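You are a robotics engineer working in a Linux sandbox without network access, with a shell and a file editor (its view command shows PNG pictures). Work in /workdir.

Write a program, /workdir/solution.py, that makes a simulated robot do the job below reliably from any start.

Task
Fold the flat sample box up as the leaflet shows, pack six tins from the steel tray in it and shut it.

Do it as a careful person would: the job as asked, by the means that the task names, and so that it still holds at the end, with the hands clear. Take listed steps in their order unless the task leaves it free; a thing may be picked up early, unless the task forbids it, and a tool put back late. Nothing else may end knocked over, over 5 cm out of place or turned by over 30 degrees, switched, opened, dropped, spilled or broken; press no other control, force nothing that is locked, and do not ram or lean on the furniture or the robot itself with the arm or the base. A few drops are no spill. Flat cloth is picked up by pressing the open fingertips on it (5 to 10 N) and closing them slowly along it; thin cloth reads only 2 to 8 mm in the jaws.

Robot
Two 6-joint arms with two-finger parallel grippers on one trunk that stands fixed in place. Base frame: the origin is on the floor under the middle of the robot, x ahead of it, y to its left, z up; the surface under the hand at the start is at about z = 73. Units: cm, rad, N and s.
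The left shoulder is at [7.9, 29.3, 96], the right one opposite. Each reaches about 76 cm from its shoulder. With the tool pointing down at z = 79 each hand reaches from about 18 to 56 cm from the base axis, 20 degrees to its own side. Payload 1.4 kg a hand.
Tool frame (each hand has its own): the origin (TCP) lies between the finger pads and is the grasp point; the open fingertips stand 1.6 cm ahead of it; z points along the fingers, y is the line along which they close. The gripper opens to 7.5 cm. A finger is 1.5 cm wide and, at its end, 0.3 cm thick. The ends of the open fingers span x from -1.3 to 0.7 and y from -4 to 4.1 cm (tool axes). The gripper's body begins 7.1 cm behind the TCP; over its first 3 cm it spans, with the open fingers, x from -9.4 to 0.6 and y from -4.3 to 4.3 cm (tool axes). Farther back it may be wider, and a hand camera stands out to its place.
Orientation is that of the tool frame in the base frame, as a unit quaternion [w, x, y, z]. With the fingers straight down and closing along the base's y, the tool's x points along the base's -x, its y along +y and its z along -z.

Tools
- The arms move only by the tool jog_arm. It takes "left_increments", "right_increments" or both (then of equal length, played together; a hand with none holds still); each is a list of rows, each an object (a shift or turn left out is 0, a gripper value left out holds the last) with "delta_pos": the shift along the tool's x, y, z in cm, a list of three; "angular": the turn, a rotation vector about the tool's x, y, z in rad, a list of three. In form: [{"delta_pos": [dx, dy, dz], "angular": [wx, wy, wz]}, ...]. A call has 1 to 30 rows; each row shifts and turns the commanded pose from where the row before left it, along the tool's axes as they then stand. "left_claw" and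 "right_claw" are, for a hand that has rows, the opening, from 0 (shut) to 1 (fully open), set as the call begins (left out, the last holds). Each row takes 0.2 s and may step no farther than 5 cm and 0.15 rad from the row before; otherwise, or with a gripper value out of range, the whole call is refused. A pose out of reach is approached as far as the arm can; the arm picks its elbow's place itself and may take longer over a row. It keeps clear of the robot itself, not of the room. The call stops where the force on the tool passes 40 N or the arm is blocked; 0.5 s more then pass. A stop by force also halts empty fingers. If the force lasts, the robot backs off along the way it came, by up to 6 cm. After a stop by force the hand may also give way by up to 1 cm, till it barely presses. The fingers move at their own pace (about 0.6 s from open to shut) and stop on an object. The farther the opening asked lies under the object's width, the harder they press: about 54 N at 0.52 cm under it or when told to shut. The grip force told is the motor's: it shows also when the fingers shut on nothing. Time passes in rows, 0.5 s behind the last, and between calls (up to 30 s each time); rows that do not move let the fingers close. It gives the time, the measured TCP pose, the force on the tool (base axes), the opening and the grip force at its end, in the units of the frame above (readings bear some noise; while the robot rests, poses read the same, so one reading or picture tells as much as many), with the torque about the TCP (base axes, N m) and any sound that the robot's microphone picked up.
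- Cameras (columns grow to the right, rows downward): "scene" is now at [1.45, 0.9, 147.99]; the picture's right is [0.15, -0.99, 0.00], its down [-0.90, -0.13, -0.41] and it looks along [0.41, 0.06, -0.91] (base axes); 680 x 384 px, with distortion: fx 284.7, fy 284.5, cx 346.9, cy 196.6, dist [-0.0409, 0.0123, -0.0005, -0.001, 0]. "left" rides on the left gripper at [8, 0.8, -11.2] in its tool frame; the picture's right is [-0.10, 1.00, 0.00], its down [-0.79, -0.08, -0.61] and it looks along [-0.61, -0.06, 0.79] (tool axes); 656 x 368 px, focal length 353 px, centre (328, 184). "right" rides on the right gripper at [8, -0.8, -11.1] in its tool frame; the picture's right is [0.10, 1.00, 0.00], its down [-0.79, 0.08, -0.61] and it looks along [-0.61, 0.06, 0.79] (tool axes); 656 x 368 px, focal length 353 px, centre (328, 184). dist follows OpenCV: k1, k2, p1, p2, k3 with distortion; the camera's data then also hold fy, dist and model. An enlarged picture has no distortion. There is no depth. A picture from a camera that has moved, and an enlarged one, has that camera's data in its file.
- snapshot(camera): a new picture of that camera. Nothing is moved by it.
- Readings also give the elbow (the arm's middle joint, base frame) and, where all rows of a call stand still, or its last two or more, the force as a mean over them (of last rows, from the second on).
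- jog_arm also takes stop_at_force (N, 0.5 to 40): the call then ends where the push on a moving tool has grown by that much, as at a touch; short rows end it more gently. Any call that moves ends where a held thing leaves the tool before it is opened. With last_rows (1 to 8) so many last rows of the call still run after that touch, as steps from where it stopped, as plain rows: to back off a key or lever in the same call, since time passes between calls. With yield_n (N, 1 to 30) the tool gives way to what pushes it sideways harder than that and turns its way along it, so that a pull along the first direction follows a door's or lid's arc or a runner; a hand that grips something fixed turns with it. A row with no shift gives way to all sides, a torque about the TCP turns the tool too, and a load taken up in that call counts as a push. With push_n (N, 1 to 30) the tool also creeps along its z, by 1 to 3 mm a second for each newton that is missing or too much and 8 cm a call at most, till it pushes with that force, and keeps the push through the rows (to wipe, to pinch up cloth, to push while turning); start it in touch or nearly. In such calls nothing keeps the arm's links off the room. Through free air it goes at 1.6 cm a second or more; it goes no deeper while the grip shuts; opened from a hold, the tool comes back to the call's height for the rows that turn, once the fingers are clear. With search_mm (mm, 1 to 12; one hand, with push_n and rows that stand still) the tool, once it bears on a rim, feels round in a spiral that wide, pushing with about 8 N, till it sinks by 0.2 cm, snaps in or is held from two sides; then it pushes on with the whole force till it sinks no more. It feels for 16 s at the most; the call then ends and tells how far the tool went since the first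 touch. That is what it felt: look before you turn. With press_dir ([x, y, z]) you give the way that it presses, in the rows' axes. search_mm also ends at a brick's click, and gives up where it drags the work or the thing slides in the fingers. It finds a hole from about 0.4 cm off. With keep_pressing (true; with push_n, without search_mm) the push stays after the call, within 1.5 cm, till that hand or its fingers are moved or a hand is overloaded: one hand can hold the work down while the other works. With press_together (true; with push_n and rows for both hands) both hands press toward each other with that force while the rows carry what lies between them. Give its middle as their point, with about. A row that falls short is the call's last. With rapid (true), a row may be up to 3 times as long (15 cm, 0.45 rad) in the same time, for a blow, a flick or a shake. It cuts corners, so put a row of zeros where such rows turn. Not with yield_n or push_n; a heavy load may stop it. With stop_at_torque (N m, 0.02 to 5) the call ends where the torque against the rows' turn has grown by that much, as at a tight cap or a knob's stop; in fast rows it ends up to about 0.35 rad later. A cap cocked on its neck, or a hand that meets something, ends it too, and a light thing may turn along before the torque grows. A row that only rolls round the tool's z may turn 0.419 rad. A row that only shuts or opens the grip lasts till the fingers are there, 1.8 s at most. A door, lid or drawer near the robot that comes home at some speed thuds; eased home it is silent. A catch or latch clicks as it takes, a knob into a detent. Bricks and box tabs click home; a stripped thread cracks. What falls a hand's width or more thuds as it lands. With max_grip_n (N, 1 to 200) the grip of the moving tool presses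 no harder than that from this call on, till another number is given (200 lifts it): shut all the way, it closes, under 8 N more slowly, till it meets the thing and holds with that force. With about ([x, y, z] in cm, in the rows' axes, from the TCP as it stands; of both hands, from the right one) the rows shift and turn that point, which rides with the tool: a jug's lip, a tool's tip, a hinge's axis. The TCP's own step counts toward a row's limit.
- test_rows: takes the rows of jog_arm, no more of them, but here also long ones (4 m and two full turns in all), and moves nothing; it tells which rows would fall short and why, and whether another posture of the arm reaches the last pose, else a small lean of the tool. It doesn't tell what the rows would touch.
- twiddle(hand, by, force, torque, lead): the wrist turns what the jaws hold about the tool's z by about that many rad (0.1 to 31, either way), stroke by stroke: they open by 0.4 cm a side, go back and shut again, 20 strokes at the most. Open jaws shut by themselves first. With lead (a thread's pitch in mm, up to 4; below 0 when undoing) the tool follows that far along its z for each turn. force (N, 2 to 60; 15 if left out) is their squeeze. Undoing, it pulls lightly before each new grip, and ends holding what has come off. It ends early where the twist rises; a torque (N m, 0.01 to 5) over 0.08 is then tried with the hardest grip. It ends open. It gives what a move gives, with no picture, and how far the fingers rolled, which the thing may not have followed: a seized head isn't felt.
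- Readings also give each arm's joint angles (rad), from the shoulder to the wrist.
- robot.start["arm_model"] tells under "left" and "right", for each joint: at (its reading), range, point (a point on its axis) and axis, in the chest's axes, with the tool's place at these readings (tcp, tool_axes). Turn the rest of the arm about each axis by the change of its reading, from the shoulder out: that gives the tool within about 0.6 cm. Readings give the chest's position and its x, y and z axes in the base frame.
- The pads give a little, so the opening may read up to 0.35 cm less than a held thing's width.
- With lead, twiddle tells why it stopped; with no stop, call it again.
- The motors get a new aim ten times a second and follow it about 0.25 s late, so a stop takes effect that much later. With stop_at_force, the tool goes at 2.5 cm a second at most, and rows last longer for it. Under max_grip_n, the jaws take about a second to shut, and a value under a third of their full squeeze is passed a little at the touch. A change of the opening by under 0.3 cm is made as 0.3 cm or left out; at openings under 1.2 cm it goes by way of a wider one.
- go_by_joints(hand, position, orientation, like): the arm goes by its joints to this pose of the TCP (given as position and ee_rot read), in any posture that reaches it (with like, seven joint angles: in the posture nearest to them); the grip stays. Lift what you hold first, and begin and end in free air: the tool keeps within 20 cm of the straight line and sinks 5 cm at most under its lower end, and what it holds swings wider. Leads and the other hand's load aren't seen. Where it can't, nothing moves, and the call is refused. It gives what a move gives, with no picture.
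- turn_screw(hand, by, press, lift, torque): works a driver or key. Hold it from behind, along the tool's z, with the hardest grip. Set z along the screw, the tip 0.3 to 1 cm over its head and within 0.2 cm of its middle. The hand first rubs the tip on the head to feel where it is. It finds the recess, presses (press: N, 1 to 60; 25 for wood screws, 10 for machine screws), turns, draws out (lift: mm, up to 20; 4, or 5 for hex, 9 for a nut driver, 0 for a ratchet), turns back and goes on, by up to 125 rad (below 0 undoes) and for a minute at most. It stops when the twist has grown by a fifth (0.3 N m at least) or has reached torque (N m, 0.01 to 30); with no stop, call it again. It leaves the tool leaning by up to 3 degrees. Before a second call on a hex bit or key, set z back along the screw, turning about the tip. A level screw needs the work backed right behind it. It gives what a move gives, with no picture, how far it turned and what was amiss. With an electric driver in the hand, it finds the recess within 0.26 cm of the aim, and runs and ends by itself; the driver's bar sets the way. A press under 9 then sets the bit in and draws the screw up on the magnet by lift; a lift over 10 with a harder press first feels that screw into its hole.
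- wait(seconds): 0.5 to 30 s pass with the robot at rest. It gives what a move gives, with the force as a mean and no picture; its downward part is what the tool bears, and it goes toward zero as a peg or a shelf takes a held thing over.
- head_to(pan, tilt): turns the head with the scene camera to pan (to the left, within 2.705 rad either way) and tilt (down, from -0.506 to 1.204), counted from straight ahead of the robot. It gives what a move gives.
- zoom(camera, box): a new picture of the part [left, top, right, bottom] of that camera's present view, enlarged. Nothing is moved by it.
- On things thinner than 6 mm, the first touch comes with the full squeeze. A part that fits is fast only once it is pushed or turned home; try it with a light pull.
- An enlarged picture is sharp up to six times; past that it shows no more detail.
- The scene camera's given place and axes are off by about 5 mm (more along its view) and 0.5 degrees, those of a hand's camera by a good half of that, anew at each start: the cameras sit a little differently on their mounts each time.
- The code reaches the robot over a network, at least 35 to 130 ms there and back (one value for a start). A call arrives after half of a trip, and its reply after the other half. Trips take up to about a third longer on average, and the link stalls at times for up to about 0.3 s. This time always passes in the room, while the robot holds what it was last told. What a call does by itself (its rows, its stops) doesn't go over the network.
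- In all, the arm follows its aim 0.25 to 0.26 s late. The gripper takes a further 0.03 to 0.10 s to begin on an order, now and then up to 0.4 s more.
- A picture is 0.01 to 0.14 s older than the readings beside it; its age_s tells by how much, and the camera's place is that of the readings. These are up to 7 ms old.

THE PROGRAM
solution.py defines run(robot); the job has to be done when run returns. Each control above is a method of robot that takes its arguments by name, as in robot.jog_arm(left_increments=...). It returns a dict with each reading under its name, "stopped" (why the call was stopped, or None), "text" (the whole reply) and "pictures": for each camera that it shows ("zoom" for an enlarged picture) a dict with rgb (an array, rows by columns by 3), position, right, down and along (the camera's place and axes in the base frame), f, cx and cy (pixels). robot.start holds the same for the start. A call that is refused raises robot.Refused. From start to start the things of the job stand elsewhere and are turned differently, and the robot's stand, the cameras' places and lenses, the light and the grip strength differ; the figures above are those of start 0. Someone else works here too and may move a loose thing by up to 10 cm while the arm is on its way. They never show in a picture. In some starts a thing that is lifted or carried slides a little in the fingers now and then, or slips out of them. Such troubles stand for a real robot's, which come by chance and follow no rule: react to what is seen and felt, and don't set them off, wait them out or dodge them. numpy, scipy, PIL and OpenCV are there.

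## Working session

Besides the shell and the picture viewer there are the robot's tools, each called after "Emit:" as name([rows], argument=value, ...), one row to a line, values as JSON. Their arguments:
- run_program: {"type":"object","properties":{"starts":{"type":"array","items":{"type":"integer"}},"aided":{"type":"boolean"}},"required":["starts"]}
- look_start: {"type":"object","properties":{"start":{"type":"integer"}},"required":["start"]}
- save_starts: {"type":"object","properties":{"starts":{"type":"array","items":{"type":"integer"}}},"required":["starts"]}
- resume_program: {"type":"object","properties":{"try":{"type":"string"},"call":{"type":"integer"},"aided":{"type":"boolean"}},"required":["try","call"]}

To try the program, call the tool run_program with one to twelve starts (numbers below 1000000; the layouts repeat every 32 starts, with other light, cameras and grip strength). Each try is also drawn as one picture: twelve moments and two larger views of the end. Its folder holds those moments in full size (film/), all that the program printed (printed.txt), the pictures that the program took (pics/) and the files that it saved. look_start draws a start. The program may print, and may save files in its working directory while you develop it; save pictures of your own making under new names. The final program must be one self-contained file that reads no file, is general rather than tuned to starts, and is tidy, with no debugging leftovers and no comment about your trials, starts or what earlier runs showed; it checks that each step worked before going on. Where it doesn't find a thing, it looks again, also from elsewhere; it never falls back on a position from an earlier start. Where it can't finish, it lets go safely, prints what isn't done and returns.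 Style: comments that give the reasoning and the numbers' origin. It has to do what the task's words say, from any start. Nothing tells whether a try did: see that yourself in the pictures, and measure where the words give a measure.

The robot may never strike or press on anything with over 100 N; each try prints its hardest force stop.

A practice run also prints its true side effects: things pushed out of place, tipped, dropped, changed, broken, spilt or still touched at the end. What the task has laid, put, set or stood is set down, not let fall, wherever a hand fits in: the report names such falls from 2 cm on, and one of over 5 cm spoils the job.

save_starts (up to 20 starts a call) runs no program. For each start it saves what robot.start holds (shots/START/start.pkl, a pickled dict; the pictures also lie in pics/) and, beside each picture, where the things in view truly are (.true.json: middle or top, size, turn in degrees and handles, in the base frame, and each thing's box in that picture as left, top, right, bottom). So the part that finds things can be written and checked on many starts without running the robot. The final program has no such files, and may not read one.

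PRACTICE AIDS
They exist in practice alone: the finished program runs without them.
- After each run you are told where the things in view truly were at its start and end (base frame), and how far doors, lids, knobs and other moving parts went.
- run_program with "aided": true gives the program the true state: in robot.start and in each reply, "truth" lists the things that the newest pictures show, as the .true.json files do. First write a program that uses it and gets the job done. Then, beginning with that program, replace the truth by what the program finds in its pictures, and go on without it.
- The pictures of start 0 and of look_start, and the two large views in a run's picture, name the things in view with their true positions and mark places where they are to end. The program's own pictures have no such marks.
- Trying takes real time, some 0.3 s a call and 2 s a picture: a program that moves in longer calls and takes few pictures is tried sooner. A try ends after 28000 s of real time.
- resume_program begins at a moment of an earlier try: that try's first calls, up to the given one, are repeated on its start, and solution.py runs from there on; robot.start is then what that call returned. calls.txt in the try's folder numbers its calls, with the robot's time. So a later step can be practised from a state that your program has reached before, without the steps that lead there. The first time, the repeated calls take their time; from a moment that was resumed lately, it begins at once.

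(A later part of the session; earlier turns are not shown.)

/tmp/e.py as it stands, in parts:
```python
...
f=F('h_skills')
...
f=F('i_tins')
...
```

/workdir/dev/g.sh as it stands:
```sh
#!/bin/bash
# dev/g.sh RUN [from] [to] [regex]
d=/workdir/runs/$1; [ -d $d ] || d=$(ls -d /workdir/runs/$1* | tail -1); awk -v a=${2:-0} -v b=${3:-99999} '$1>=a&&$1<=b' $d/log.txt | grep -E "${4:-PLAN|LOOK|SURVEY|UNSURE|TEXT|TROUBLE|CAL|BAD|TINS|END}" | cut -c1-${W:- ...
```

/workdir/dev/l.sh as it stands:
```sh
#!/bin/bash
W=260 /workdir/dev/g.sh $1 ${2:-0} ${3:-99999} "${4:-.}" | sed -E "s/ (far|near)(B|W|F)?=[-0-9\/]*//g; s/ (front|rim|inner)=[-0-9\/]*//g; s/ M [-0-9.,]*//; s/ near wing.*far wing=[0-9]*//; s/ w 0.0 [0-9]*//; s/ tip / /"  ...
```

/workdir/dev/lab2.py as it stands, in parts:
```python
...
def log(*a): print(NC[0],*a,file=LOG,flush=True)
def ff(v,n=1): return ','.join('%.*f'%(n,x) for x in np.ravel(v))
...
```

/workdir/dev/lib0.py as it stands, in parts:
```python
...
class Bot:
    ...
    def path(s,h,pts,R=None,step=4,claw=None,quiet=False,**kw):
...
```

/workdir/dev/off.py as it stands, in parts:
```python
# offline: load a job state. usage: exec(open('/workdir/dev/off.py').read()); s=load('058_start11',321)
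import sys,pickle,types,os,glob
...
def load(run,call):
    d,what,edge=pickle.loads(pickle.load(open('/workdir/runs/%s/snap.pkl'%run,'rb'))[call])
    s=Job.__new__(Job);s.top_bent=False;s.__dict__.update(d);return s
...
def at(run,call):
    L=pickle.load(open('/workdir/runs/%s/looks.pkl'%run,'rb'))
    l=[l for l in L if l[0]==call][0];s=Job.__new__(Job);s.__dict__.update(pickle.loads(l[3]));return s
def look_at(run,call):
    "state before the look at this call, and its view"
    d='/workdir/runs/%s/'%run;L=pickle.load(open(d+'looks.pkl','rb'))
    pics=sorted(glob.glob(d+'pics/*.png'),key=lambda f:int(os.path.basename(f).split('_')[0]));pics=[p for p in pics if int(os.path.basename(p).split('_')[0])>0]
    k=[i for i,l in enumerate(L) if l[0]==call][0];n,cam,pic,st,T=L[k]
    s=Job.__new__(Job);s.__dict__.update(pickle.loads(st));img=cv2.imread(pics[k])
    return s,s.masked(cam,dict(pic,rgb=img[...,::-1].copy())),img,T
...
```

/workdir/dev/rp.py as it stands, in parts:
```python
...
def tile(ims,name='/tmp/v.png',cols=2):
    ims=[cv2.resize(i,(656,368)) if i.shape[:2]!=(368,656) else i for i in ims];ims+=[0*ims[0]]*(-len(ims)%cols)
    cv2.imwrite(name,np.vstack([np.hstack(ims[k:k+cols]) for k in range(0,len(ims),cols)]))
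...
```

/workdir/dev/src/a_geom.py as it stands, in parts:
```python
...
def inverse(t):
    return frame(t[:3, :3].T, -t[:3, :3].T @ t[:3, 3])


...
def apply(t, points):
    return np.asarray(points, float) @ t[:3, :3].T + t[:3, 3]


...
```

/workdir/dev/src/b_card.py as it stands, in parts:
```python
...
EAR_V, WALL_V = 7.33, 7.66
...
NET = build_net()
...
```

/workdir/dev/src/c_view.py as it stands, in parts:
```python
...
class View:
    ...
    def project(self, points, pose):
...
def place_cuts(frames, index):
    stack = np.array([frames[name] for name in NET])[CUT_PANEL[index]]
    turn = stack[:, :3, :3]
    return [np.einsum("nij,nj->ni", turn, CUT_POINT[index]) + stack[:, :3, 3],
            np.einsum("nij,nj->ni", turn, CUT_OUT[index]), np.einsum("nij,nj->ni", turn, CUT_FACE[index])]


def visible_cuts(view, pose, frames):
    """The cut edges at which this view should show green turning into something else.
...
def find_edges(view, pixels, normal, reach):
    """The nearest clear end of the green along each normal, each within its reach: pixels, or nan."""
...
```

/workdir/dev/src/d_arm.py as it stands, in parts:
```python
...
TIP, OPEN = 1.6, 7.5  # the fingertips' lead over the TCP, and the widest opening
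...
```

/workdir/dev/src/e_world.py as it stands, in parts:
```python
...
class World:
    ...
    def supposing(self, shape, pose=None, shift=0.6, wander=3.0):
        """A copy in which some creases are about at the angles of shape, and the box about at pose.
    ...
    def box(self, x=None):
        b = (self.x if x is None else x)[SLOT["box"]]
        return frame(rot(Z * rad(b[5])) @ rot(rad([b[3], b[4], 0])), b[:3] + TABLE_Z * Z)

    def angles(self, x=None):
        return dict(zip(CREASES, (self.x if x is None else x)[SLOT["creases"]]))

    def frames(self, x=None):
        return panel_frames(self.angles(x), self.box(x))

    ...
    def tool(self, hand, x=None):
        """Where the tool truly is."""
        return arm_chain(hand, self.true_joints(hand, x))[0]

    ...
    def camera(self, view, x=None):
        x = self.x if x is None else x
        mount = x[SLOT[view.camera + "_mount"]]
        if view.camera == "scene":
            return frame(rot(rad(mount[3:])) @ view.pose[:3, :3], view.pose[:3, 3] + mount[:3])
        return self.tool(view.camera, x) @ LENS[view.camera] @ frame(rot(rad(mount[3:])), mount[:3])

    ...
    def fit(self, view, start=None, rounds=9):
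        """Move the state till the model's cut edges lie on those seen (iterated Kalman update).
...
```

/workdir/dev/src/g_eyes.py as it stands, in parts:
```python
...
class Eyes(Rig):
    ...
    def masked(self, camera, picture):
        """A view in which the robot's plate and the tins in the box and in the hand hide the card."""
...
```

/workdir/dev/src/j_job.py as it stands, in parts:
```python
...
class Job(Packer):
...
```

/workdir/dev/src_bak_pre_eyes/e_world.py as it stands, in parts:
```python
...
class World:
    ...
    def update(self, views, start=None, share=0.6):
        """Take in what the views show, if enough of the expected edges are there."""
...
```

View /workdir/runs/073_start91/film.png

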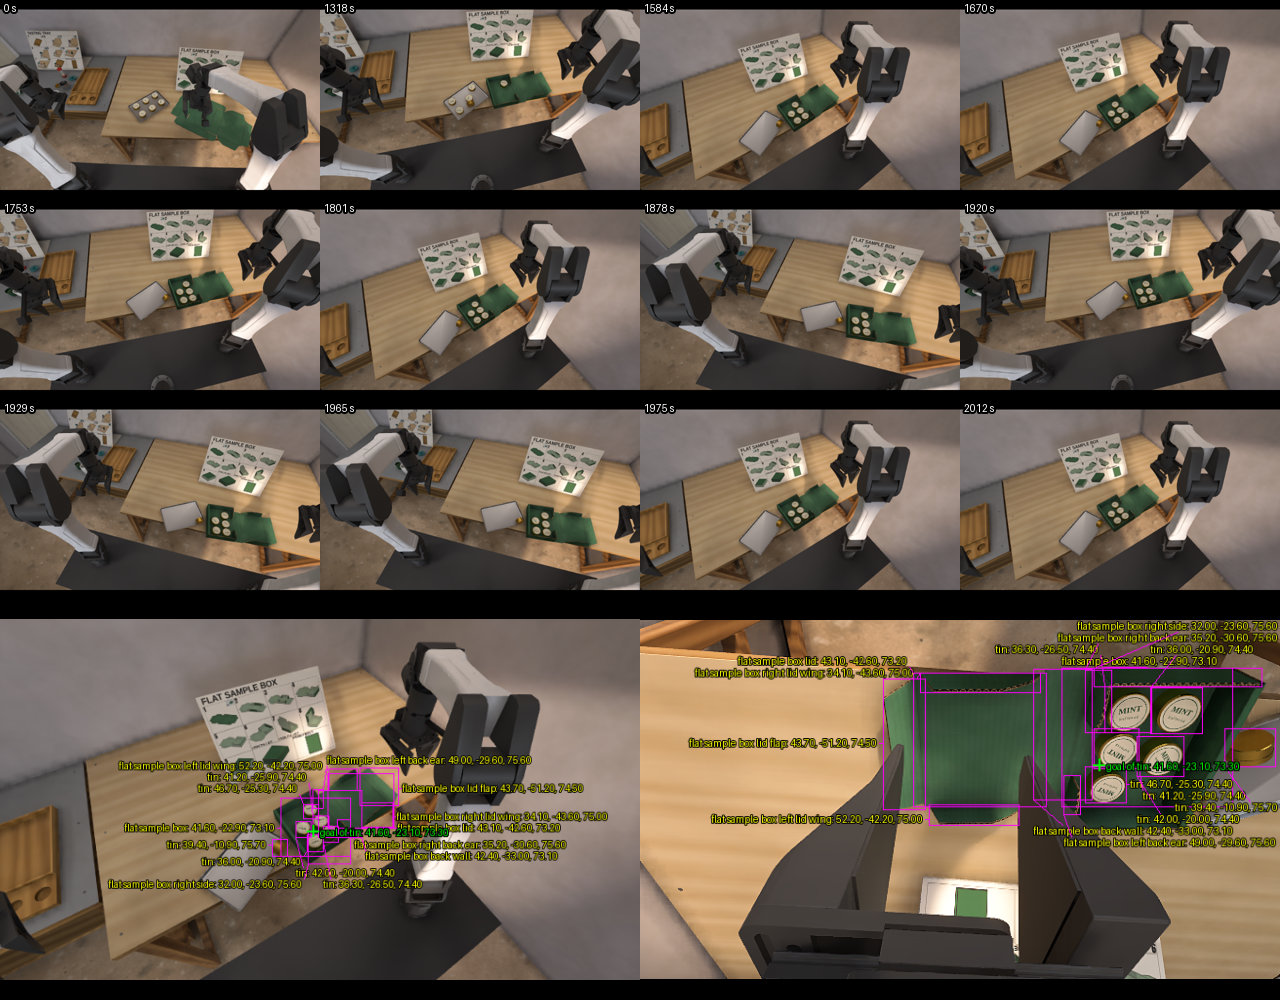

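```bash
cd /workdir; dev/l.sh 073_start91 796 838 | grep -v "^[0-9]* r " | cut -c1-120; echo; dev/l.sh 073_start90 726 738 | cut -c1-120; grep -l "not in the jaws" runs/0[67]*/log.txt; grep -c "left the tool" runs/073*/log.txt | head -0; cat > dev/t.py <<'EOF'
import glob,re
for d in sorted(glob.glob('runs/06[89]_start*')+glob.glob('runs/073*')):
    t=[l.split()[6] for l in open(d+'/log.txt') if ' TINS ' in l]
    t=[x for x in t if x!='None']
    L=open(d+'/log.txt').read()
    print(d[5:],t[0],t[-1],L.count('take left'), [l.split()[0] for l in L[L.find('STEP packing'):L.find('STEP shutting')].split('\n') if 'left the tool' in l] if 'STEP packing' in L else '')
EOF
python3 dev/t.py
```

```text
796 TINS 6 edge 36.0 tray 58,12,131 stand ['71,-60,97,-6'] loose 6 packed []
796 PLAN 6,-3:r 0,-3:r -6,-3:r 6,3:r 0,3:r -6,3:r
796 PLAN take left 60.4,3.5,74.5 z 0.64,-0.00,-0.77 y 0.00,1.00,0.00
797 l 18.1,23.8,5.9 z 0.64,-0.04,-0.77 e 0.1,-0.0,-0.4 F 3,-2,1 w 6.59 0
798 SEEN 8 ['-1.20,1.35,-0.07', '4.33,6.35,-0.07']
799 l 17.0,25.3,3.8 z 0.64,-0.03,-0.77 e 0.1,0.1,-0.7 F 6,-6,-3 w 6.59 0
800 l 17.0,25.1,1.6 z 0.65,-0.04,-0.76 e 0.1,0.1,-0.4 F 0,-0,2 w 6.59 0
801 l 16.9,25.2,1.6 z 0.64,-0.04,-0.76 e 0.1,0.1,-0.4 F -0,-0,1 w 4.44 40
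802 l 17.0,25.3,3.6 z 0.64,-0.03,-0.77 e 0.1,0.1,-0.9 F -2,1,-2 w 4.44 40
802 TAKEN 0.29,0.00,1.55
803 l -0.5,21.1,3.8 z -0.03,-0.64,-0.77 e 0.2,0.0,-0.7 F -3,1,-1 w 4.44 40
804 l -0.5,21.0,1.3 z -0.03,-0.64,-0.77 e 0.2,-0.1,-0.3 F -2,2,5 w 4.44 40
805 l -0.6,20.6,1.2 z -0.04,-0.66,-0.75 e 0.3,-0.5,0.1 F 3,0,10 w 4.44 40
806 l -0.7,20.8,0.8 z -0.04,-0.65,-0.76 e 0.2,-0.3,-0.3 F -1,1,3 w 5.62 0
807 l -0.6,21.0,5.1 z -0.04,-0.64,-0.76 e 0.1,-0.1,-0.8 F 3,-3,-3 w 5.62 0
807 PLAN take right 42.0,0.0,74.1 z 0.44,0.16,-0.88 y -0.34,0.94,0.00
808 l -10.3,59.8,24.1 z -0.00,-0.00,-1.00 e 0.4,-0.1,-0.3 F -1,-0,-3 w 5.62 0
810 SEEN 8 ['0.66,-1.24,0.16']
814 TAKEN 0.01,0.00,1.33
814 PLAN set right 5.5,-3.3,1.4 z 0.47,0.06,-0.88 y -0.12,0.99,-0.00
816 check r 37/40 w3/156 s32 box 43.0,-20.9,3.8  flap=41
816 SEEN 9 []
821 SET 5.68,-3.28,1.40
821 PLAN take left 61.2,14.3,74.5 z 0.46,-0.08,-0.88 y 0.17,0.98,0.00
823 l 20.5,33.9,5.9 z 0.45,-0.11,-0.89 e -0.0,0.0,-0.3 F -1,-0,1 w 6.62 0
824 SEEN 8 ['-1.34,1.36,-0.12', '3.27,-4.09,-0.12']
825 l 19.4,35.4,3.5 z 0.45,-0.10,-0.89 e 0.0,0.0,-0.8 F 9,-4,-2 w 6.62 0
826 l 19.5,35.3,1.5 z 0.46,-0.12,-0.88 e 0.1,-0.0,-0.4 F 6,-2,-1 w 6.62 0
827 l 19.5,35.2,1.5 z 0.46,-0.12,-0.88 e 0.1,-0.1,-0.3 F -1,1,0 w 4.44 40
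828 l 19.5,35.2,3.6 z 0.45,-0.11,-0.89 e 0.1,-0.1,-0.7 F -3,2,-2 w 4.44 40
828 TAKEN 0.28,0.00,1.60
829 l 1.0,21.1,3.8 z -0.02,-0.46,-0.89 e 0.7,0.1,-0.5 F -3,3,1 w 4.44 40
830 l 0.7,20.8,2.4 z -0.04,-0.48,-0.88 e 0.4,-0.0,0.8 F -1,8,27 w 4.44 40
831 TEXT ['stopped in row 2 (left hand): the force on the tool passed its limit at 48 N (the readings are from after the
831 l 0.8,20.8,2.5 z -0.03,-0.48,-0.88 e 0.0,0.0,0.0 F -1,4,16 w 4.44 40
831 TROUBLE stopped in row 2 (left hand): the force on the tool passed its limit at 48 N (the readings are from after th
832 l 0.0,21.0,2.1 z -0.04,-0.46,-0.89 e -0.3,0.2,0.6 F 2,6,29 w 4.44 41
833 l 1.1,20.4,0.8 z -0.01,-0.49,-0.87 e 0.5,-0.3,0.8 F 1,8,30 w 4.48 42
834 l 1.1,20.3,0.4 z -0.01,-0.49,-0.87 e 0.4,-0.4,0.4 F 3,4,22 w 5.55 0
835 l -0.1,21.0,4.6 z -0.04,-0.46,-0.89 e -0.5,0.2,-1.2 F 1,0,-4 w 5.59 0
836 l -9.0,59.5,24.2 z -0.01,0.01,-1.00 e 0.1,-0.2,-0.1 F 1,-0,-0 w 5.59 0
838 SURVEY  202/221 w0/656 s191 box 43.9,-21.2,3.1  flap=41

726 r 5.6,2.6,7.3 z 0.39,0.26,-0.88 e -0.1,-0.1,-0.2 F -1,0,-3 w 5.04 0
726 SET 5.50,2.57,1.40
726 PLAN take left 58.6,5.1,74.5 z 0.41,-0.23,-0.88 y 0.50,0.87,0.00
727 r -11.3,-24.2,24.2 z 0.00,0.00,-1.00 e -0.0,0.0,-0.2 F 1,0,-2 w 5.04 0
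728 l 20.2,23.8,6.3 z 0.38,-0.27,-0.88 e 0.0,-0.2,0.0 F -1,1,2 w 6.64 0
729 SEEN 8 ['0.99,-1.79,0.01', '-5.67,-5.45,0.01', '4.42,8.41,0.01']
730 l 20.7,22.0,3.9 z 0.37,-0.27,-0.89 e -0.3,-0.1,-0.6 F 11,-5,-2 w 6.64 0
731 l 21.4,21.8,2.0 z 0.40,-0.28,-0.87 e 0.1,-0.4,0.0 F -11,6,0 w 6.64 0
732 l 21.6,21.8,2.1 z 0.41,-0.28,-0.87 e 0.3,-0.4,0.1 F -6,4,1 w 4.4 50
733 l 21.2,21.8,4.4 z 0.39,-0.28,-0.88 e 0.2,-0.3,-0.2 F 10,-6,-1 w 4.4 50
733 TAKEN 1.05,-0.00,1.72
734 l -0.1,20.7,4.4 z -0.04,-0.46,-0.89 e 0.1,-0.1,-0.2 F 4,-3,-1 w 4.4 50
735 l -0.1,20.4,2.4 z -0.04,-0.48,-0.88 e 0.1,-0.4,0.7 F -3,3,18 w 4.4 50
736 l -0.4,20.2,1.2 z -0.06,-0.49,-0.87 e -0.0,-1.0,1.3 F -8,9,29 w 4.56 50
737 l -0.3,20.7,0.2 z -0.05,-0.47,-0.88 e -0.0,-0.5,0.3 F -3,3,9 w 5.52 0
738 l -0.1,20.6,5.6 z -0.04,-0.47,-0.88 e 0.1,-0.2,-0.2 F 4,-2,-2 w 5.56 0
738 PLAN take right 38.8,0.0,74.1 z 0.00,0.00,-1.00 y -0.94,-0.34,0.00
runs/066_start8/log.txt
068_start11 34,28,151 34,28,151 6 []
068_start16 41,29,7 42,29,8 6 []
068_start17 47,21,2 46,20,2 5 []
068_start18 46,17,47 46,16,47 4 []
068_start21 34,14,171 34,15,171 3 []
068_start22 50,25,169 50,25,170 6 []
068_start24 39,20,5 39,20,6 3 []
068_start25 56,24,90 56,24,91 6 []
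068_start26 57,9,29 57,9,28 0 
068_start27 57,11,130 58,12,131 0 
068_start29 55,19,2 55,19,2 0 
068_start31 57,22,139 57,21,138 6 []
069_start35 60,23,137 59,23,136 6 []
069_start36 48,18,94 48,17,94 6 []
069_start39 52,17,27 52,17,28 5 []
069_start48 41,28,7 42,29,7 6 []
069_start52 56,21,98 56,21,98 6 []
069_start53 34,15,170 34,15,171 1 []
069_start56 38,20,5 39,20,5 3 []
069_start58 56,8,29 57,8,28 5 []
069_start59 58,10,130 58,12,130 0 
069_start60 45,10,118 46,10,118 2 []
069_start61 55,19,2 55,19,2 6 []
069_start63 58,19,138 57,20,138 6 []
073_start65 45,27,12 45,26,12 6 []
073_start68 48,18,95 48,17,95 5 []
073_start71 53,17,27 53,16,27 5 []
073_start73 42,20,92 43,20,93 5 []
073_start76 53,15,13 51,15,12 5 []
073_start80 41,29,7 42,29,7 0 
073_start83 56,19,46 55,19,46 6 []
073_start85 33,16,171 34,16,171 2 []
073_start90 56,8,29 57,10,24 4 []
073_start91 58,11,130 43,1,120 3 []
073_start94 38,3,1 37,2,0 0 []
073_start95 57,21,139 57,21,138 6 []
```

```bash
cd /workdir; sed -n 60,117p dev/src/b_card.py; sed -n 1,57p dev/src/g_eyes.py; grep -n "def bear_down" -A26 dev/src/f_rig.py; grep -n "def move" -A14 dev/src/f_rig.py
```

```text
def build_net():
    def band(w0, v0, w1, v1):
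        return [(w0, v0), (w1, v1), (-w1, v1), (-w0, v0)]

    net = {"floor": Panel(None, (0, 0), (1, 0), band(SIDE_U, -WALL_V, SIDE_U, WALL_V), (0, 1, 2, 3))}
    net["front"] = Panel("floor", (0, WALL_V), (0, 1), band(9.87, WALL_V, 9.87, RIM_V), (1, 3))
    net["rim"] = Panel("front", (0, RIM_V), (0, 1), band(9.45, RIM_V, 9.4, INNER_V), (1, 3))
    net["inner"] = Panel("rim", (0, INNER_V), (0, 1), band(9.4, INNER_V, 9.08, INNER_END), (1, 3))
    net["back"] = Panel("floor", (0, -WALL_V), (0, -1), band(9.72, -WALL_V, 9.72, -RIM_V), (1, 3))
    net["lid"] = Panel("back", (0, -RIM_V), (0, -1), band(9.3, -RIM_V, 9.3, FLAP_V), (0, 1, 2, 3))
    net["flap"] = Panel("lid", (0, FLAP_V), (0, -1), band(8.7, FLAP_V, 7.72, FLAP_END), (3,))
    wing = [(WING_U, -13.35), (10.1, -13.55), (10.7, -13.95), (11.8, -15.05), (12.6, -16.3),
            (13.35, -17.8), (13.35, -24.75), (WING_U, -26.45)]
    for name, s in (("far", 1), ("near", -1)):
        side = [(SIDE_U, -EAR_V), (SIDE_TOP, -EAR_V), (SIDE_TOP, EAR_V), (SIDE_U, EAR_V)]
        net[name] = Panel("floor", (s * SIDE_U, 0), (s, 0), np.multiply(side, (s, 1)), (0, 2, 3))
        ear = [(10.05, EAR_V), (14.43, EAR_V), (14.43, 11.15), (13.4, 13.15), (10.05, 13.15)]
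        for end, e in (("front", 1), ("back", -1)):
            net[f"{name} {end} ear"] = Panel(name, (0, e * EAR_V), (0, e), np.multiply(ear, (s, e)), (0,))
        net[f"{name} wing"] = Panel("lid", (s * WING_U, 0), (s, 0), np.multiply(wing, (s, 1)), (7,))
    # The inner wall's free edge carries two tabs, and the floor two slots for them.
    for a, b, v in ((-9.08, -7.3, INNER_END), (-6.9, -3.8, 18.2), (-3.4, 3.4, INNER_END),
                    (3.8, 6.9, 18.2), (7.3, 9.08, INNER_END)):
        net["inner"].cuts.append((np.array([a, v]), np.array([b, v]), np.array([0.0, 1.0])))
    for s in (1, -1):
        for v, n in ((6.7, 1.0), (7.2, -1.0)):
            net["floor"].cuts.append((np.array([s * 3.7, v]), np.array([s * 7.0, v]), np.array([0.0, n])))
    return net


NET = build_net()
CREASES = [name for name in NET if name != "floor"]


def panel_frames(angles, base=np.eye(4)):
    """For each panel, the motion that takes it from the flat net to its place."""
    frames = {"floor": base}
    for name in CREASES:
        panel = NET[name]
        frames[name] = frames[panel.parent] @ turn_about(panel.pivot, rad(angles.get(name, 0.0)) * panel.axis)
    return frames


def cut_samples(pitch=0.5):
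    """Points on the cut edges, on both faces: panel, place, outward direction, face's normal."""
    rows = []
    for k, panel in enumerate(NET.values()):
        for a, b, n in panel.cuts:
            count = max(1, int(np.linalg.norm(b - a) / pitch))
            for t in (np.arange(count) + 0.5) / count:
                for z, face in ((CARD, 1), (0, -1)):
                    rows.append([k, *(a + t * (b - a)), z, *n, 0, 0, 0, face])
    rows = np.array(rows)
    return rows[:, 0].astype(int), rows[:, 1:4], rows[:, 4:7], rows[:, 7:10]


CUT_PANEL, CUT_POINT, CUT_OUT, CUT_FACE = cut_samples()


HEAD_POSES = [(-0.2, 1.1), (0.25, 1.0), (-0.55, 0.95)]  # pan and tilt; the first shows box and tray alike
TIN_COUNT = 6
# The lid's wings come down to 8.7 cm from the middle and its flap to v = 5.9. These spots
# keep about a centimetre from them and between the tins, and more between the rows for a finger.
SPOTS = np.array([[u, v, CARD + TIN_HEIGHT / 2] for v in (-3.3, 2.6) for u in (5.55, 0, -5.55)])
CLEAR_LID = 0.55  # the score from which a round patch is taken for a tin
CLEARLY = 6  # the lead in score by which one reading of a picture must beat another


class Eyes(Rig):
    """Looks that tell where things are and what a step has done to the card."""

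    def __init__(self, robot):
        super().__init__(robot)
        self.shapes = [{}]  # what the creases may have become since the last look, the likeliest first
        self.calibrated, self.worked = set(), set()  # hands and creases
        self.head = None
        self.first_sight = None  # the head's first view, and the box's pose in it
        self.world.put_box(frame(rot(Z * rad(BEST_PLACE[2])), [*BEST_PLACE[:2], TABLE_Z]), 20)  # that is: anywhere

    def snap(self, camera):
        return self.masked(camera, self.call("snapshot", camera=camera)["pictures"][camera])

    def zoom(self, wide, points):
        """An enlarged part of the head's view that shows these points."""
        pixels = wide.project(points, self.world.camera(wide))
        low, high = np.clip([pixels.min(0) - 12, pixels.max(0) + 12], 0, wide.size)
        return self.masked("scene", self.call("zoom", camera="scene", box=[*map(int, low), *map(int, high)])["pictures"]["zoom"])

    def masked(self, camera, picture):
        """A view in which the robot's plate and the tins in the box and in the hand hide the card."""
        view = self.world.view(camera, picture)
        view.bare = view.hidden.copy()
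        if camera == "scene":
            view.hide(box_corners((5, PLATE_FRONT), (-45, 45), (PLATE_TOP,)), self.world.camera(view), grow=2)
        tins = [apply(self.world.box(), middle) for middle in self.room.packed]
        for middle in tins + [apply(self.world.tool(hand), TIN_GRIP) for hand in self.carrying]:
            view.hide(Drum(middle).corners(), self.world.camera(view), grow=4)
        return view

    def expect(self, shape, *others):
        """The creases are about to be bent. They may end in this shape, short of it, beyond it or in one of the others."""
        now = self.world.angles()
        self.worked.update(shape)
        count = 1 + int(max(abs(angle - now[name]) for name, angle in shape.items()) / 15)
        self.shapes = [{name: now[name] + share * (angle - now[name]) for name, angle in shape.items()}
                       for share in (*np.linspace(1, 0, count + 1), 1 + 1 / count)] + list(others)

    def weigh(self, view, worlds):
        """The world that explains a view best, and whether it does so clearly. In a tie the first wins."""
        fits = [world.fit(view) for world in worlds]
        fits[0].score += CLEARLY / 2
        best = max(fits, key=lambda fit: fit.score)
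        return best, not any(fit.differs(best) and fit.score > best.score - CLEARLY for fit in fits)

121:    def bear_down(self, hand, pose, at, force, split=None):
122-        """Press on something level, by feel. Gives the pose at which the tool just bears.
123-
124-        With split (a level direction and a distance), both open fingertips are
125-        to bear: the hand is rocked till the load lies that far from between them.
126-        """
127-        _, points, joint_axes = arm_chain(hand, arm_angles(hand, pose)[0])
128-        levers = np.cross(joint_axes, at - points)
129-        stiffness = np.linalg.inv(levers.T @ (levers / STIFFNESS[:, None]) / 100 + GIVE * np.eye(3))[2, 2]
130-        # The tips must stick before the joints are commanded to take a load, or they would stray.
131-        for sink in 3 / stiffness + np.arange(8) * max(0.2, 5 / stiffness):
132-            self.move(hand, shifted(pose, -sink * Z), speed=3)
133-            if self.force(hand)[2] > 6:
134-                break
135-        else:
136-            raise Trouble("nothing to press on")
137-        sink, rock, step = sink - (self.force(hand)[2] - 1) / stiffness, 0.0, 0.0
138-        axis, most = np.cross(split[0], Z) if split else X, 1.0
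139-        for _ in range(6):
140-            seated = shifted(turn_about(at, rock * axis) @ pose, -sink * Z)
141-            self.play({hand: [self.command(hand, seated, -force * Z, at)]}, 4)
142-            felt = self.force(hand)[2] - 1
143-            off = 100 * (self.last[hand + "_moment"] @ axis) / max(felt, 8) - split[1] if split else 0.0
144-            # Once both tips bear, a degree moves the load from one to the other, so the steps halve.
145-            most /= 2 if off * step < 0 else 1
146-            # Beyond the table's edge the second tip never bears; 2.4 degrees put it well below the card.
147-            step = 0.0 if -2 < off < 0.8 else np.clip(rock + rad(most) * np.sign(off), -0.07, 0.042) - rock
108:    def move(self, hand, poses, speed=10, opening=None, grip=None, push=None):
109-        options = {} if opening is None else {hand + "_claw": float(np.clip(opening / OPEN, 0, 1))}
110-        if grip is not None:
111-            options["max_grip_n"] = grip
112-        return self.play({hand: [self.command(hand, pose, push) for pose in np.reshape(poses, (-1, 4, 4))]}, speed, **options)
113-
114-    def set_jaws(self, hand, opening, grip=None, rows=3):
115-        options = {hand + "_claw": float(np.clip(opening / OPEN, 0, 1)), **({} if grip is None else {"max_grip_n": grip})}
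116-        return self.play({hand: [self.aim[hand]] * rows}, 10, **options)
117-
118-    def force(self, hand):
119-        return np.array(self.last[hand + "_wrist_force"])
120-
121-    def bear_down(self, hand, pose, at, force, split=None):
122-        """Press on something level, by feel. Gives the pose at which the tool just bears.
```

```bash
cd /workdir; cat > dev/t.py <<'EOF'
exec(open('/workdir/dev/off.py').read())
base=(CUT_PANEL,CUT_POINT,CUT_OUT,CUT_FACE)
us=np.arange(-9,9.1,.5);k=list(NET).index('front')
foot=(np.full(len(us),k),np.array([[u,WALL_V,0] for u in us]),np.tile([0,-1.,0],(len(us),1)),np.tile([0,0,-1.],(len(us),1)))
def use(c):
    global CUT_PANEL,CUT_POINT,CUT_OUT,CUT_FACE
    CUT_PANEL,CUT_POINT,CUT_OUT,CUT_FACE=c
import collections
for st in sys.argv[1:]:
    run='073_start'+st;d='/workdir/runs/%s/'%run;L=pickle.load(open(d+'looks.pkl','rb'))
    pics=sorted(glob.glob(d+'pics/*.png'),key=lambda f:int(os.path.basename(f).split('_')[0]));pics=[p for p in pics if int(os.path.basename(p).split('_')[0])>0]
    out=collections.defaultdict(list)
    for (n,cam,pic,stt,T),p in zip(L,pics):
        s=Job.__new__(Job);s.__dict__.update(pickle.loads(stt))
        if s.world.angles()['front']<88 or cam!='left' or n>1000: continue
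        v=s.masked(cam,dict(pic,rgb=cv2.imread(p)[...,::-1].copy()))
        use(foot);idx,px,nor=visible_cuts(v,s.world.camera(v),s.world.frames())
        if len(idx)<6: continue
        use(base);f=s.world.supposing({},s.world.box(),0.6,wander=1.5).fit(v);w=f.world if f.good else s.world
        use(foot);idx,px,nor=visible_cuts(v,w.camera(v),w.frames())
        if len(idx)<6: continue
        off=find_edges(v,px,nor,np.full(len(idx),25.));ok=~np.isnan(off)
        pts=place_cuts(w.frames(),idx)[0];sl=np.sum((v.project(pts+0.01*w.box()[:3,1],w.camera(v))-px)*nor,1)/0.01
        use(tuple(np.concatenate([a,b]) for a,b in zip(base,foot)))
        g=s.world.supposing({},s.world.box(),0.6,wander=1.5).fit(v)
        tip=lambda w:apply(inverse(w.box())@w.tool('left'),TIP*Z)
        print(st,n,'base %s%d/%d'%('' if f.good else 'B',len(f.found),len(f.expected)),'foot %d/%d %.2f±%.2f'%(ok.sum(),len(idx),np.median((off/sl)[ok]) if ok.any() else 0,np.std((off/sl)[ok]) if ok.any() else 0),'| new %s%d/%d'%('' if g.good else 'B',len(g.found),len(g.expected)),'tip',ff(tip(w)),'d',ff(tip(g.world)-tip(w),2))
EOF
(python3 dev/t.py 90 68 95 85 > /tmp/a.txt & python3 dev/t.py 94 73 65 76 83 71 > /tmp/b.txt; wait); cat /tmp/a.txt /tmp/b.txt
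```

```text
90 580 base 92/100 foot 12/12 0.00±0.02 | new 104/112 tip -7.0,6.8,8.4 d 0.01,0.01,0.00
90 610 base 93/104 foot 12/12 0.00±0.00 | new 105/116 tip -7.0,7.0,8.4 d 0.01,0.02,0.01
90 667 base 72/88 foot 15/15 -0.06±0.01 | new 88/104 tip -6.6,6.9,8.6 d -0.02,0.05,0.01
90 690 base 77/87 foot 26/26 -0.07±0.01 | new 103/113 tip 0.2,7.1,8.5 d -0.09,0.08,0.02
90 870 base 57/61 foot 24/24 0.00±0.01 | new 81/85 tip -0.6,7.6,9.2 d 0.00,-0.01,-0.00
90 889 base B11/14 foot 15/15 -0.47±0.02 | new 28/31 tip -2.3,12.1,8.3 d -0.28,0.40,-0.08
90 911 base 91/100 foot 19/19 -0.04±0.03 | new 110/120 tip 0.6,7.5,8.8 d -0.05,0.02,0.01
90 932 base 12/18 foot 16/16 -0.24±0.02 | new 29/33 tip -2.6,12.2,7.7 d -0.04,0.25,0.03
90 954 base 58/64 foot 26/26 -0.06±0.01 | new 84/89 tip -0.1,7.9,8.5 d -0.01,0.05,-0.00
90 973 base 25/30 foot 18/19 0.62±0.09 | new 42/48 tip -3.0,11.7,10.1 d 0.09,-0.73,-0.07
90 995 base 61/65 foot 24/24 0.00±0.01 | new 85/89 tip -0.6,7.6,8.8 d -0.00,0.02,0.01
68 548 base 123/142 foot 19/19 -0.01±0.01 | new 143/161 tip -3.5,7.0,8.4 d 0.00,0.01,0.00
68 571 base 81/96 foot 21/21 -0.01±0.02 | new 103/117 tip 2.9,6.9,8.5 d -0.04,0.02,0.01
68 609 base B0/0 foot 7/7 1.01±0.02 | new B8/8 tip 13.4,44.1,6.1 d 0.38,-0.56,0.06
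68 744 base 98/119 foot 22/22 -0.11±0.02 | new 116/137 tip -0.5,2.0,5.5 d 0.17,0.04,-0.05
68 765 base 55/60 foot 24/24 0.01±0.01 | new 79/84 tip -0.6,7.3,8.5 d -0.01,-0.01,0.00
68 782 base 20/29 foot 17/18 0.21±0.02 | new 34/44 tip -2.9,12.2,7.6 d 0.17,-0.23,-0.04
95 542 base 78/92 foot 21/21 -0.03±0.01 | new 98/113 tip 2.6,7.3,8.6 d -0.03,0.04,0.01
95 730 base 98/119 foot 21/21 -0.09±0.02 | new 117/139 tip -0.8,2.2,5.8 d 0.15,0.04,-0.06
95 753 base 67/75 foot 26/26 -0.05±0.01 | new 93/101 tip 0.0,7.9,8.4 d -0.04,0.05,0.00
95 770 base 27/39 foot 20/23 0.89±0.10 | new 43/55 tip -3.2,12.8,7.7 d 0.69,-0.90,-0.13
85 504 base 118/146 foot 15/15 0.02±0.02 | new 133/161 tip -5.6,7.0,8.7 d -0.01,-0.02,-0.01
85 537 base 77/93 foot 20/20 0.01±0.02 | new 96/113 tip 3.1,7.0,8.4 d -0.00,-0.01,0.01
85 669 base 99/121 foot 21/21 -0.08±0.01 | new 119/140 tip -1.2,2.9,5.6 d 0.06,0.06,-0.00
85 691 base 67/76 foot 26/26 0.00±0.01 | new 92/103 tip 0.4,7.4,8.4 d -0.03,0.02,0.00
85 708 base 27/38 foot 26/26 0.00±0.04 | new 50/66 tip -2.1,12.0,7.8 d -0.08,-0.01,0.01
94 512 base 52/55 foot 24/24 -0.03±0.02 | new 75/79 tip -0.4,6.8,8.8 d 0.01,0.02,-0.01
94 618 base 82/102 foot 21/21 -0.05±0.01 | new 101/123 tip -0.1,2.2,5.8 d 0.03,0.04,-0.02
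94 641 base 67/76 foot 27/27 -0.05±0.01 | new 95/103 tip -0.1,7.3,8.7 d -0.04,0.05,0.01
94 659 base 15/18 foot 18/18 0.21±0.03 | new 30/35 tip -2.0,11.6,7.9 d 0.06,-0.20,-0.00
73 531 base 73/93 foot 19/19 -0.06±0.01 | new 92/111 tip -5.4,7.9,8.4 d 0.06,0.06,0.02
73 549 base 76/99 foot 20/20 0.05±0.03 | new 99/119 tip 3.0,7.3,8.6 d 0.07,-0.04,-0.03
73 664 base B0/0 foot 9/9 0.10±0.09 | new B9/9 tip 5.2,47.2,6.3 d -0.04,-0.05,0.00
73 690 base B0/0 foot 17/17 0.15±0.01 | new 17/17 tip 11.1,31.8,6.5 d -0.07,-0.10,0.01
73 716 base B0/0 foot 10/10 0.22±0.00 | new B10/10 tip 11.4,47.0,6.3 d 0.07,-0.10,0.00
73 746 base 93/119 foot 21/21 -0.08±0.02 | new 111/140 tip -0.7,2.0,6.0 d 0.17,0.05,-0.02
73 769 base 54/60 foot 25/25 0.02±0.02 | new 80/86 tip -0.3,7.1,8.8 d -0.03,-0.02,0.01
73 786 base 17/22 foot 17/17 0.21±0.04 | new 33/40 tip -2.7,12.2,8.0 d 0.01,-0.22,-0.04
65 564 base 120/141 foot 18/18 -0.00±0.01 | new 138/159 tip -3.6,6.9,8.7 d 0.00,0.01,-0.00
65 587 base 82/92 foot 21/21 -0.02±0.02 | new 103/114 tip 2.7,7.1,8.5 d -0.02,0.03,-0.00
65 610 base B0/0 foot 10/10 0.52±0.06 | new B10/11 tip 1.1,42.5,6.3 d -0.28,-0.23,0.02
65 636 base B0/0 foot 10/10 -0.00±0.07 | new B10/10 tip 8.8,43.3,6.2 d -0.10,0.04,0.00
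65 662 base B0/0 foot 8/8 0.09±0.07 | new B8/8 tip 8.5,50.7,6.3 d -0.07,-0.02,0.00
65 688 base B0/0 foot 8/8 0.76±0.09 | new B9/9 tip 0.3,50.0,6.3 d -0.47,-0.30,-0.01
65 770 base 94/116 foot 20/20 -0.06±0.02 | new 117/136 tip -0.8,2.0,5.8 d 0.11,0.03,-0.01
65 793 base 63/73 foot 26/26 -0.05±0.02 | new 89/99 tip 0.2,7.9,8.4 d -0.08,0.06,0.01
65 810 base B11/18 foot 16/17 0.18±0.01 | new 27/31 tip -2.3,12.4,7.9 d -0.07,-0.15,0.02
76 585 base 78/90 foot 23/23 -0.07±0.02 | new 102/112 tip 2.1,7.3,8.3 d -0.04,0.07,0.01
76 618 base B0/0 foot 13/13 -0.00±0.04 | new 14/14 tip 5.2,38.0,6.3 d -0.38,0.07,0.01
76 765 base 110/126 foot 21/21 -0.09±0.01 | new 128/148 tip -1.3,2.5,5.7 d 0.10,0.07,0.00
76 787 base 66/78 foot 22/22 -0.06±0.01 | new 88/100 tip 2.5,7.8,8.3 d -0.11,0.07,0.02
76 803 base 13/18 foot 28/28 0.04±0.04 | new 41/48 tip -2.7,12.7,7.6 d -0.00,-0.03,0.01
83 590 base 79/93 foot 22/22 -0.04±0.01 | new 101/115 tip 2.8,7.4,8.4 d -0.06,0.05,0.02
83 799 base 93/117 foot 22/22 -0.12±0.02 | new 113/136 tip -0.6,2.0,5.7 d 0.17,0.05,-0.06
83 821 base 66/79 foot 27/27 -0.06±0.02 | new 94/106 tip 0.1,7.3,8.5 d -0.13,0.07,0.01
83 838 base 24/31 foot 28/30 0.66±0.03 | new 50/57 tip -2.6,13.0,7.7 d 0.15,-0.63,-0.00
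71 570 base 83/101 foot 24/24 -0.01±0.05 | new 100/123 tip -0.7,6.8,8.7 d 0.02,0.01,-0.00
71 593 base 76/96 foot 20/20 -0.05±0.01 | new 95/115 tip 3.0,7.0,8.6 d -0.07,0.05,0.02
71 735 base B10/11 foot 8/8 0.59±0.02 | new 18/20 tip 5.5,38.2,6.3 d 0.59,-0.37,0.02
71 765 base 91/113 foot 21/21 -0.07±0.04 | new 106/127 tip -0.9,2.1,5.9 d 0.23,0.05,-0.03
71 788 base 69/81 foot 20/20 -0.06±0.01 | new 88/101 tip 3.0,7.3,8.5 d -0.10,0.06,0.02
71 805 base 26/36 foot 24/27 0.63±0.03 | new 44/54 tip -3.2,13.0,7.8 d 0.41,-0.67,-0.08
```

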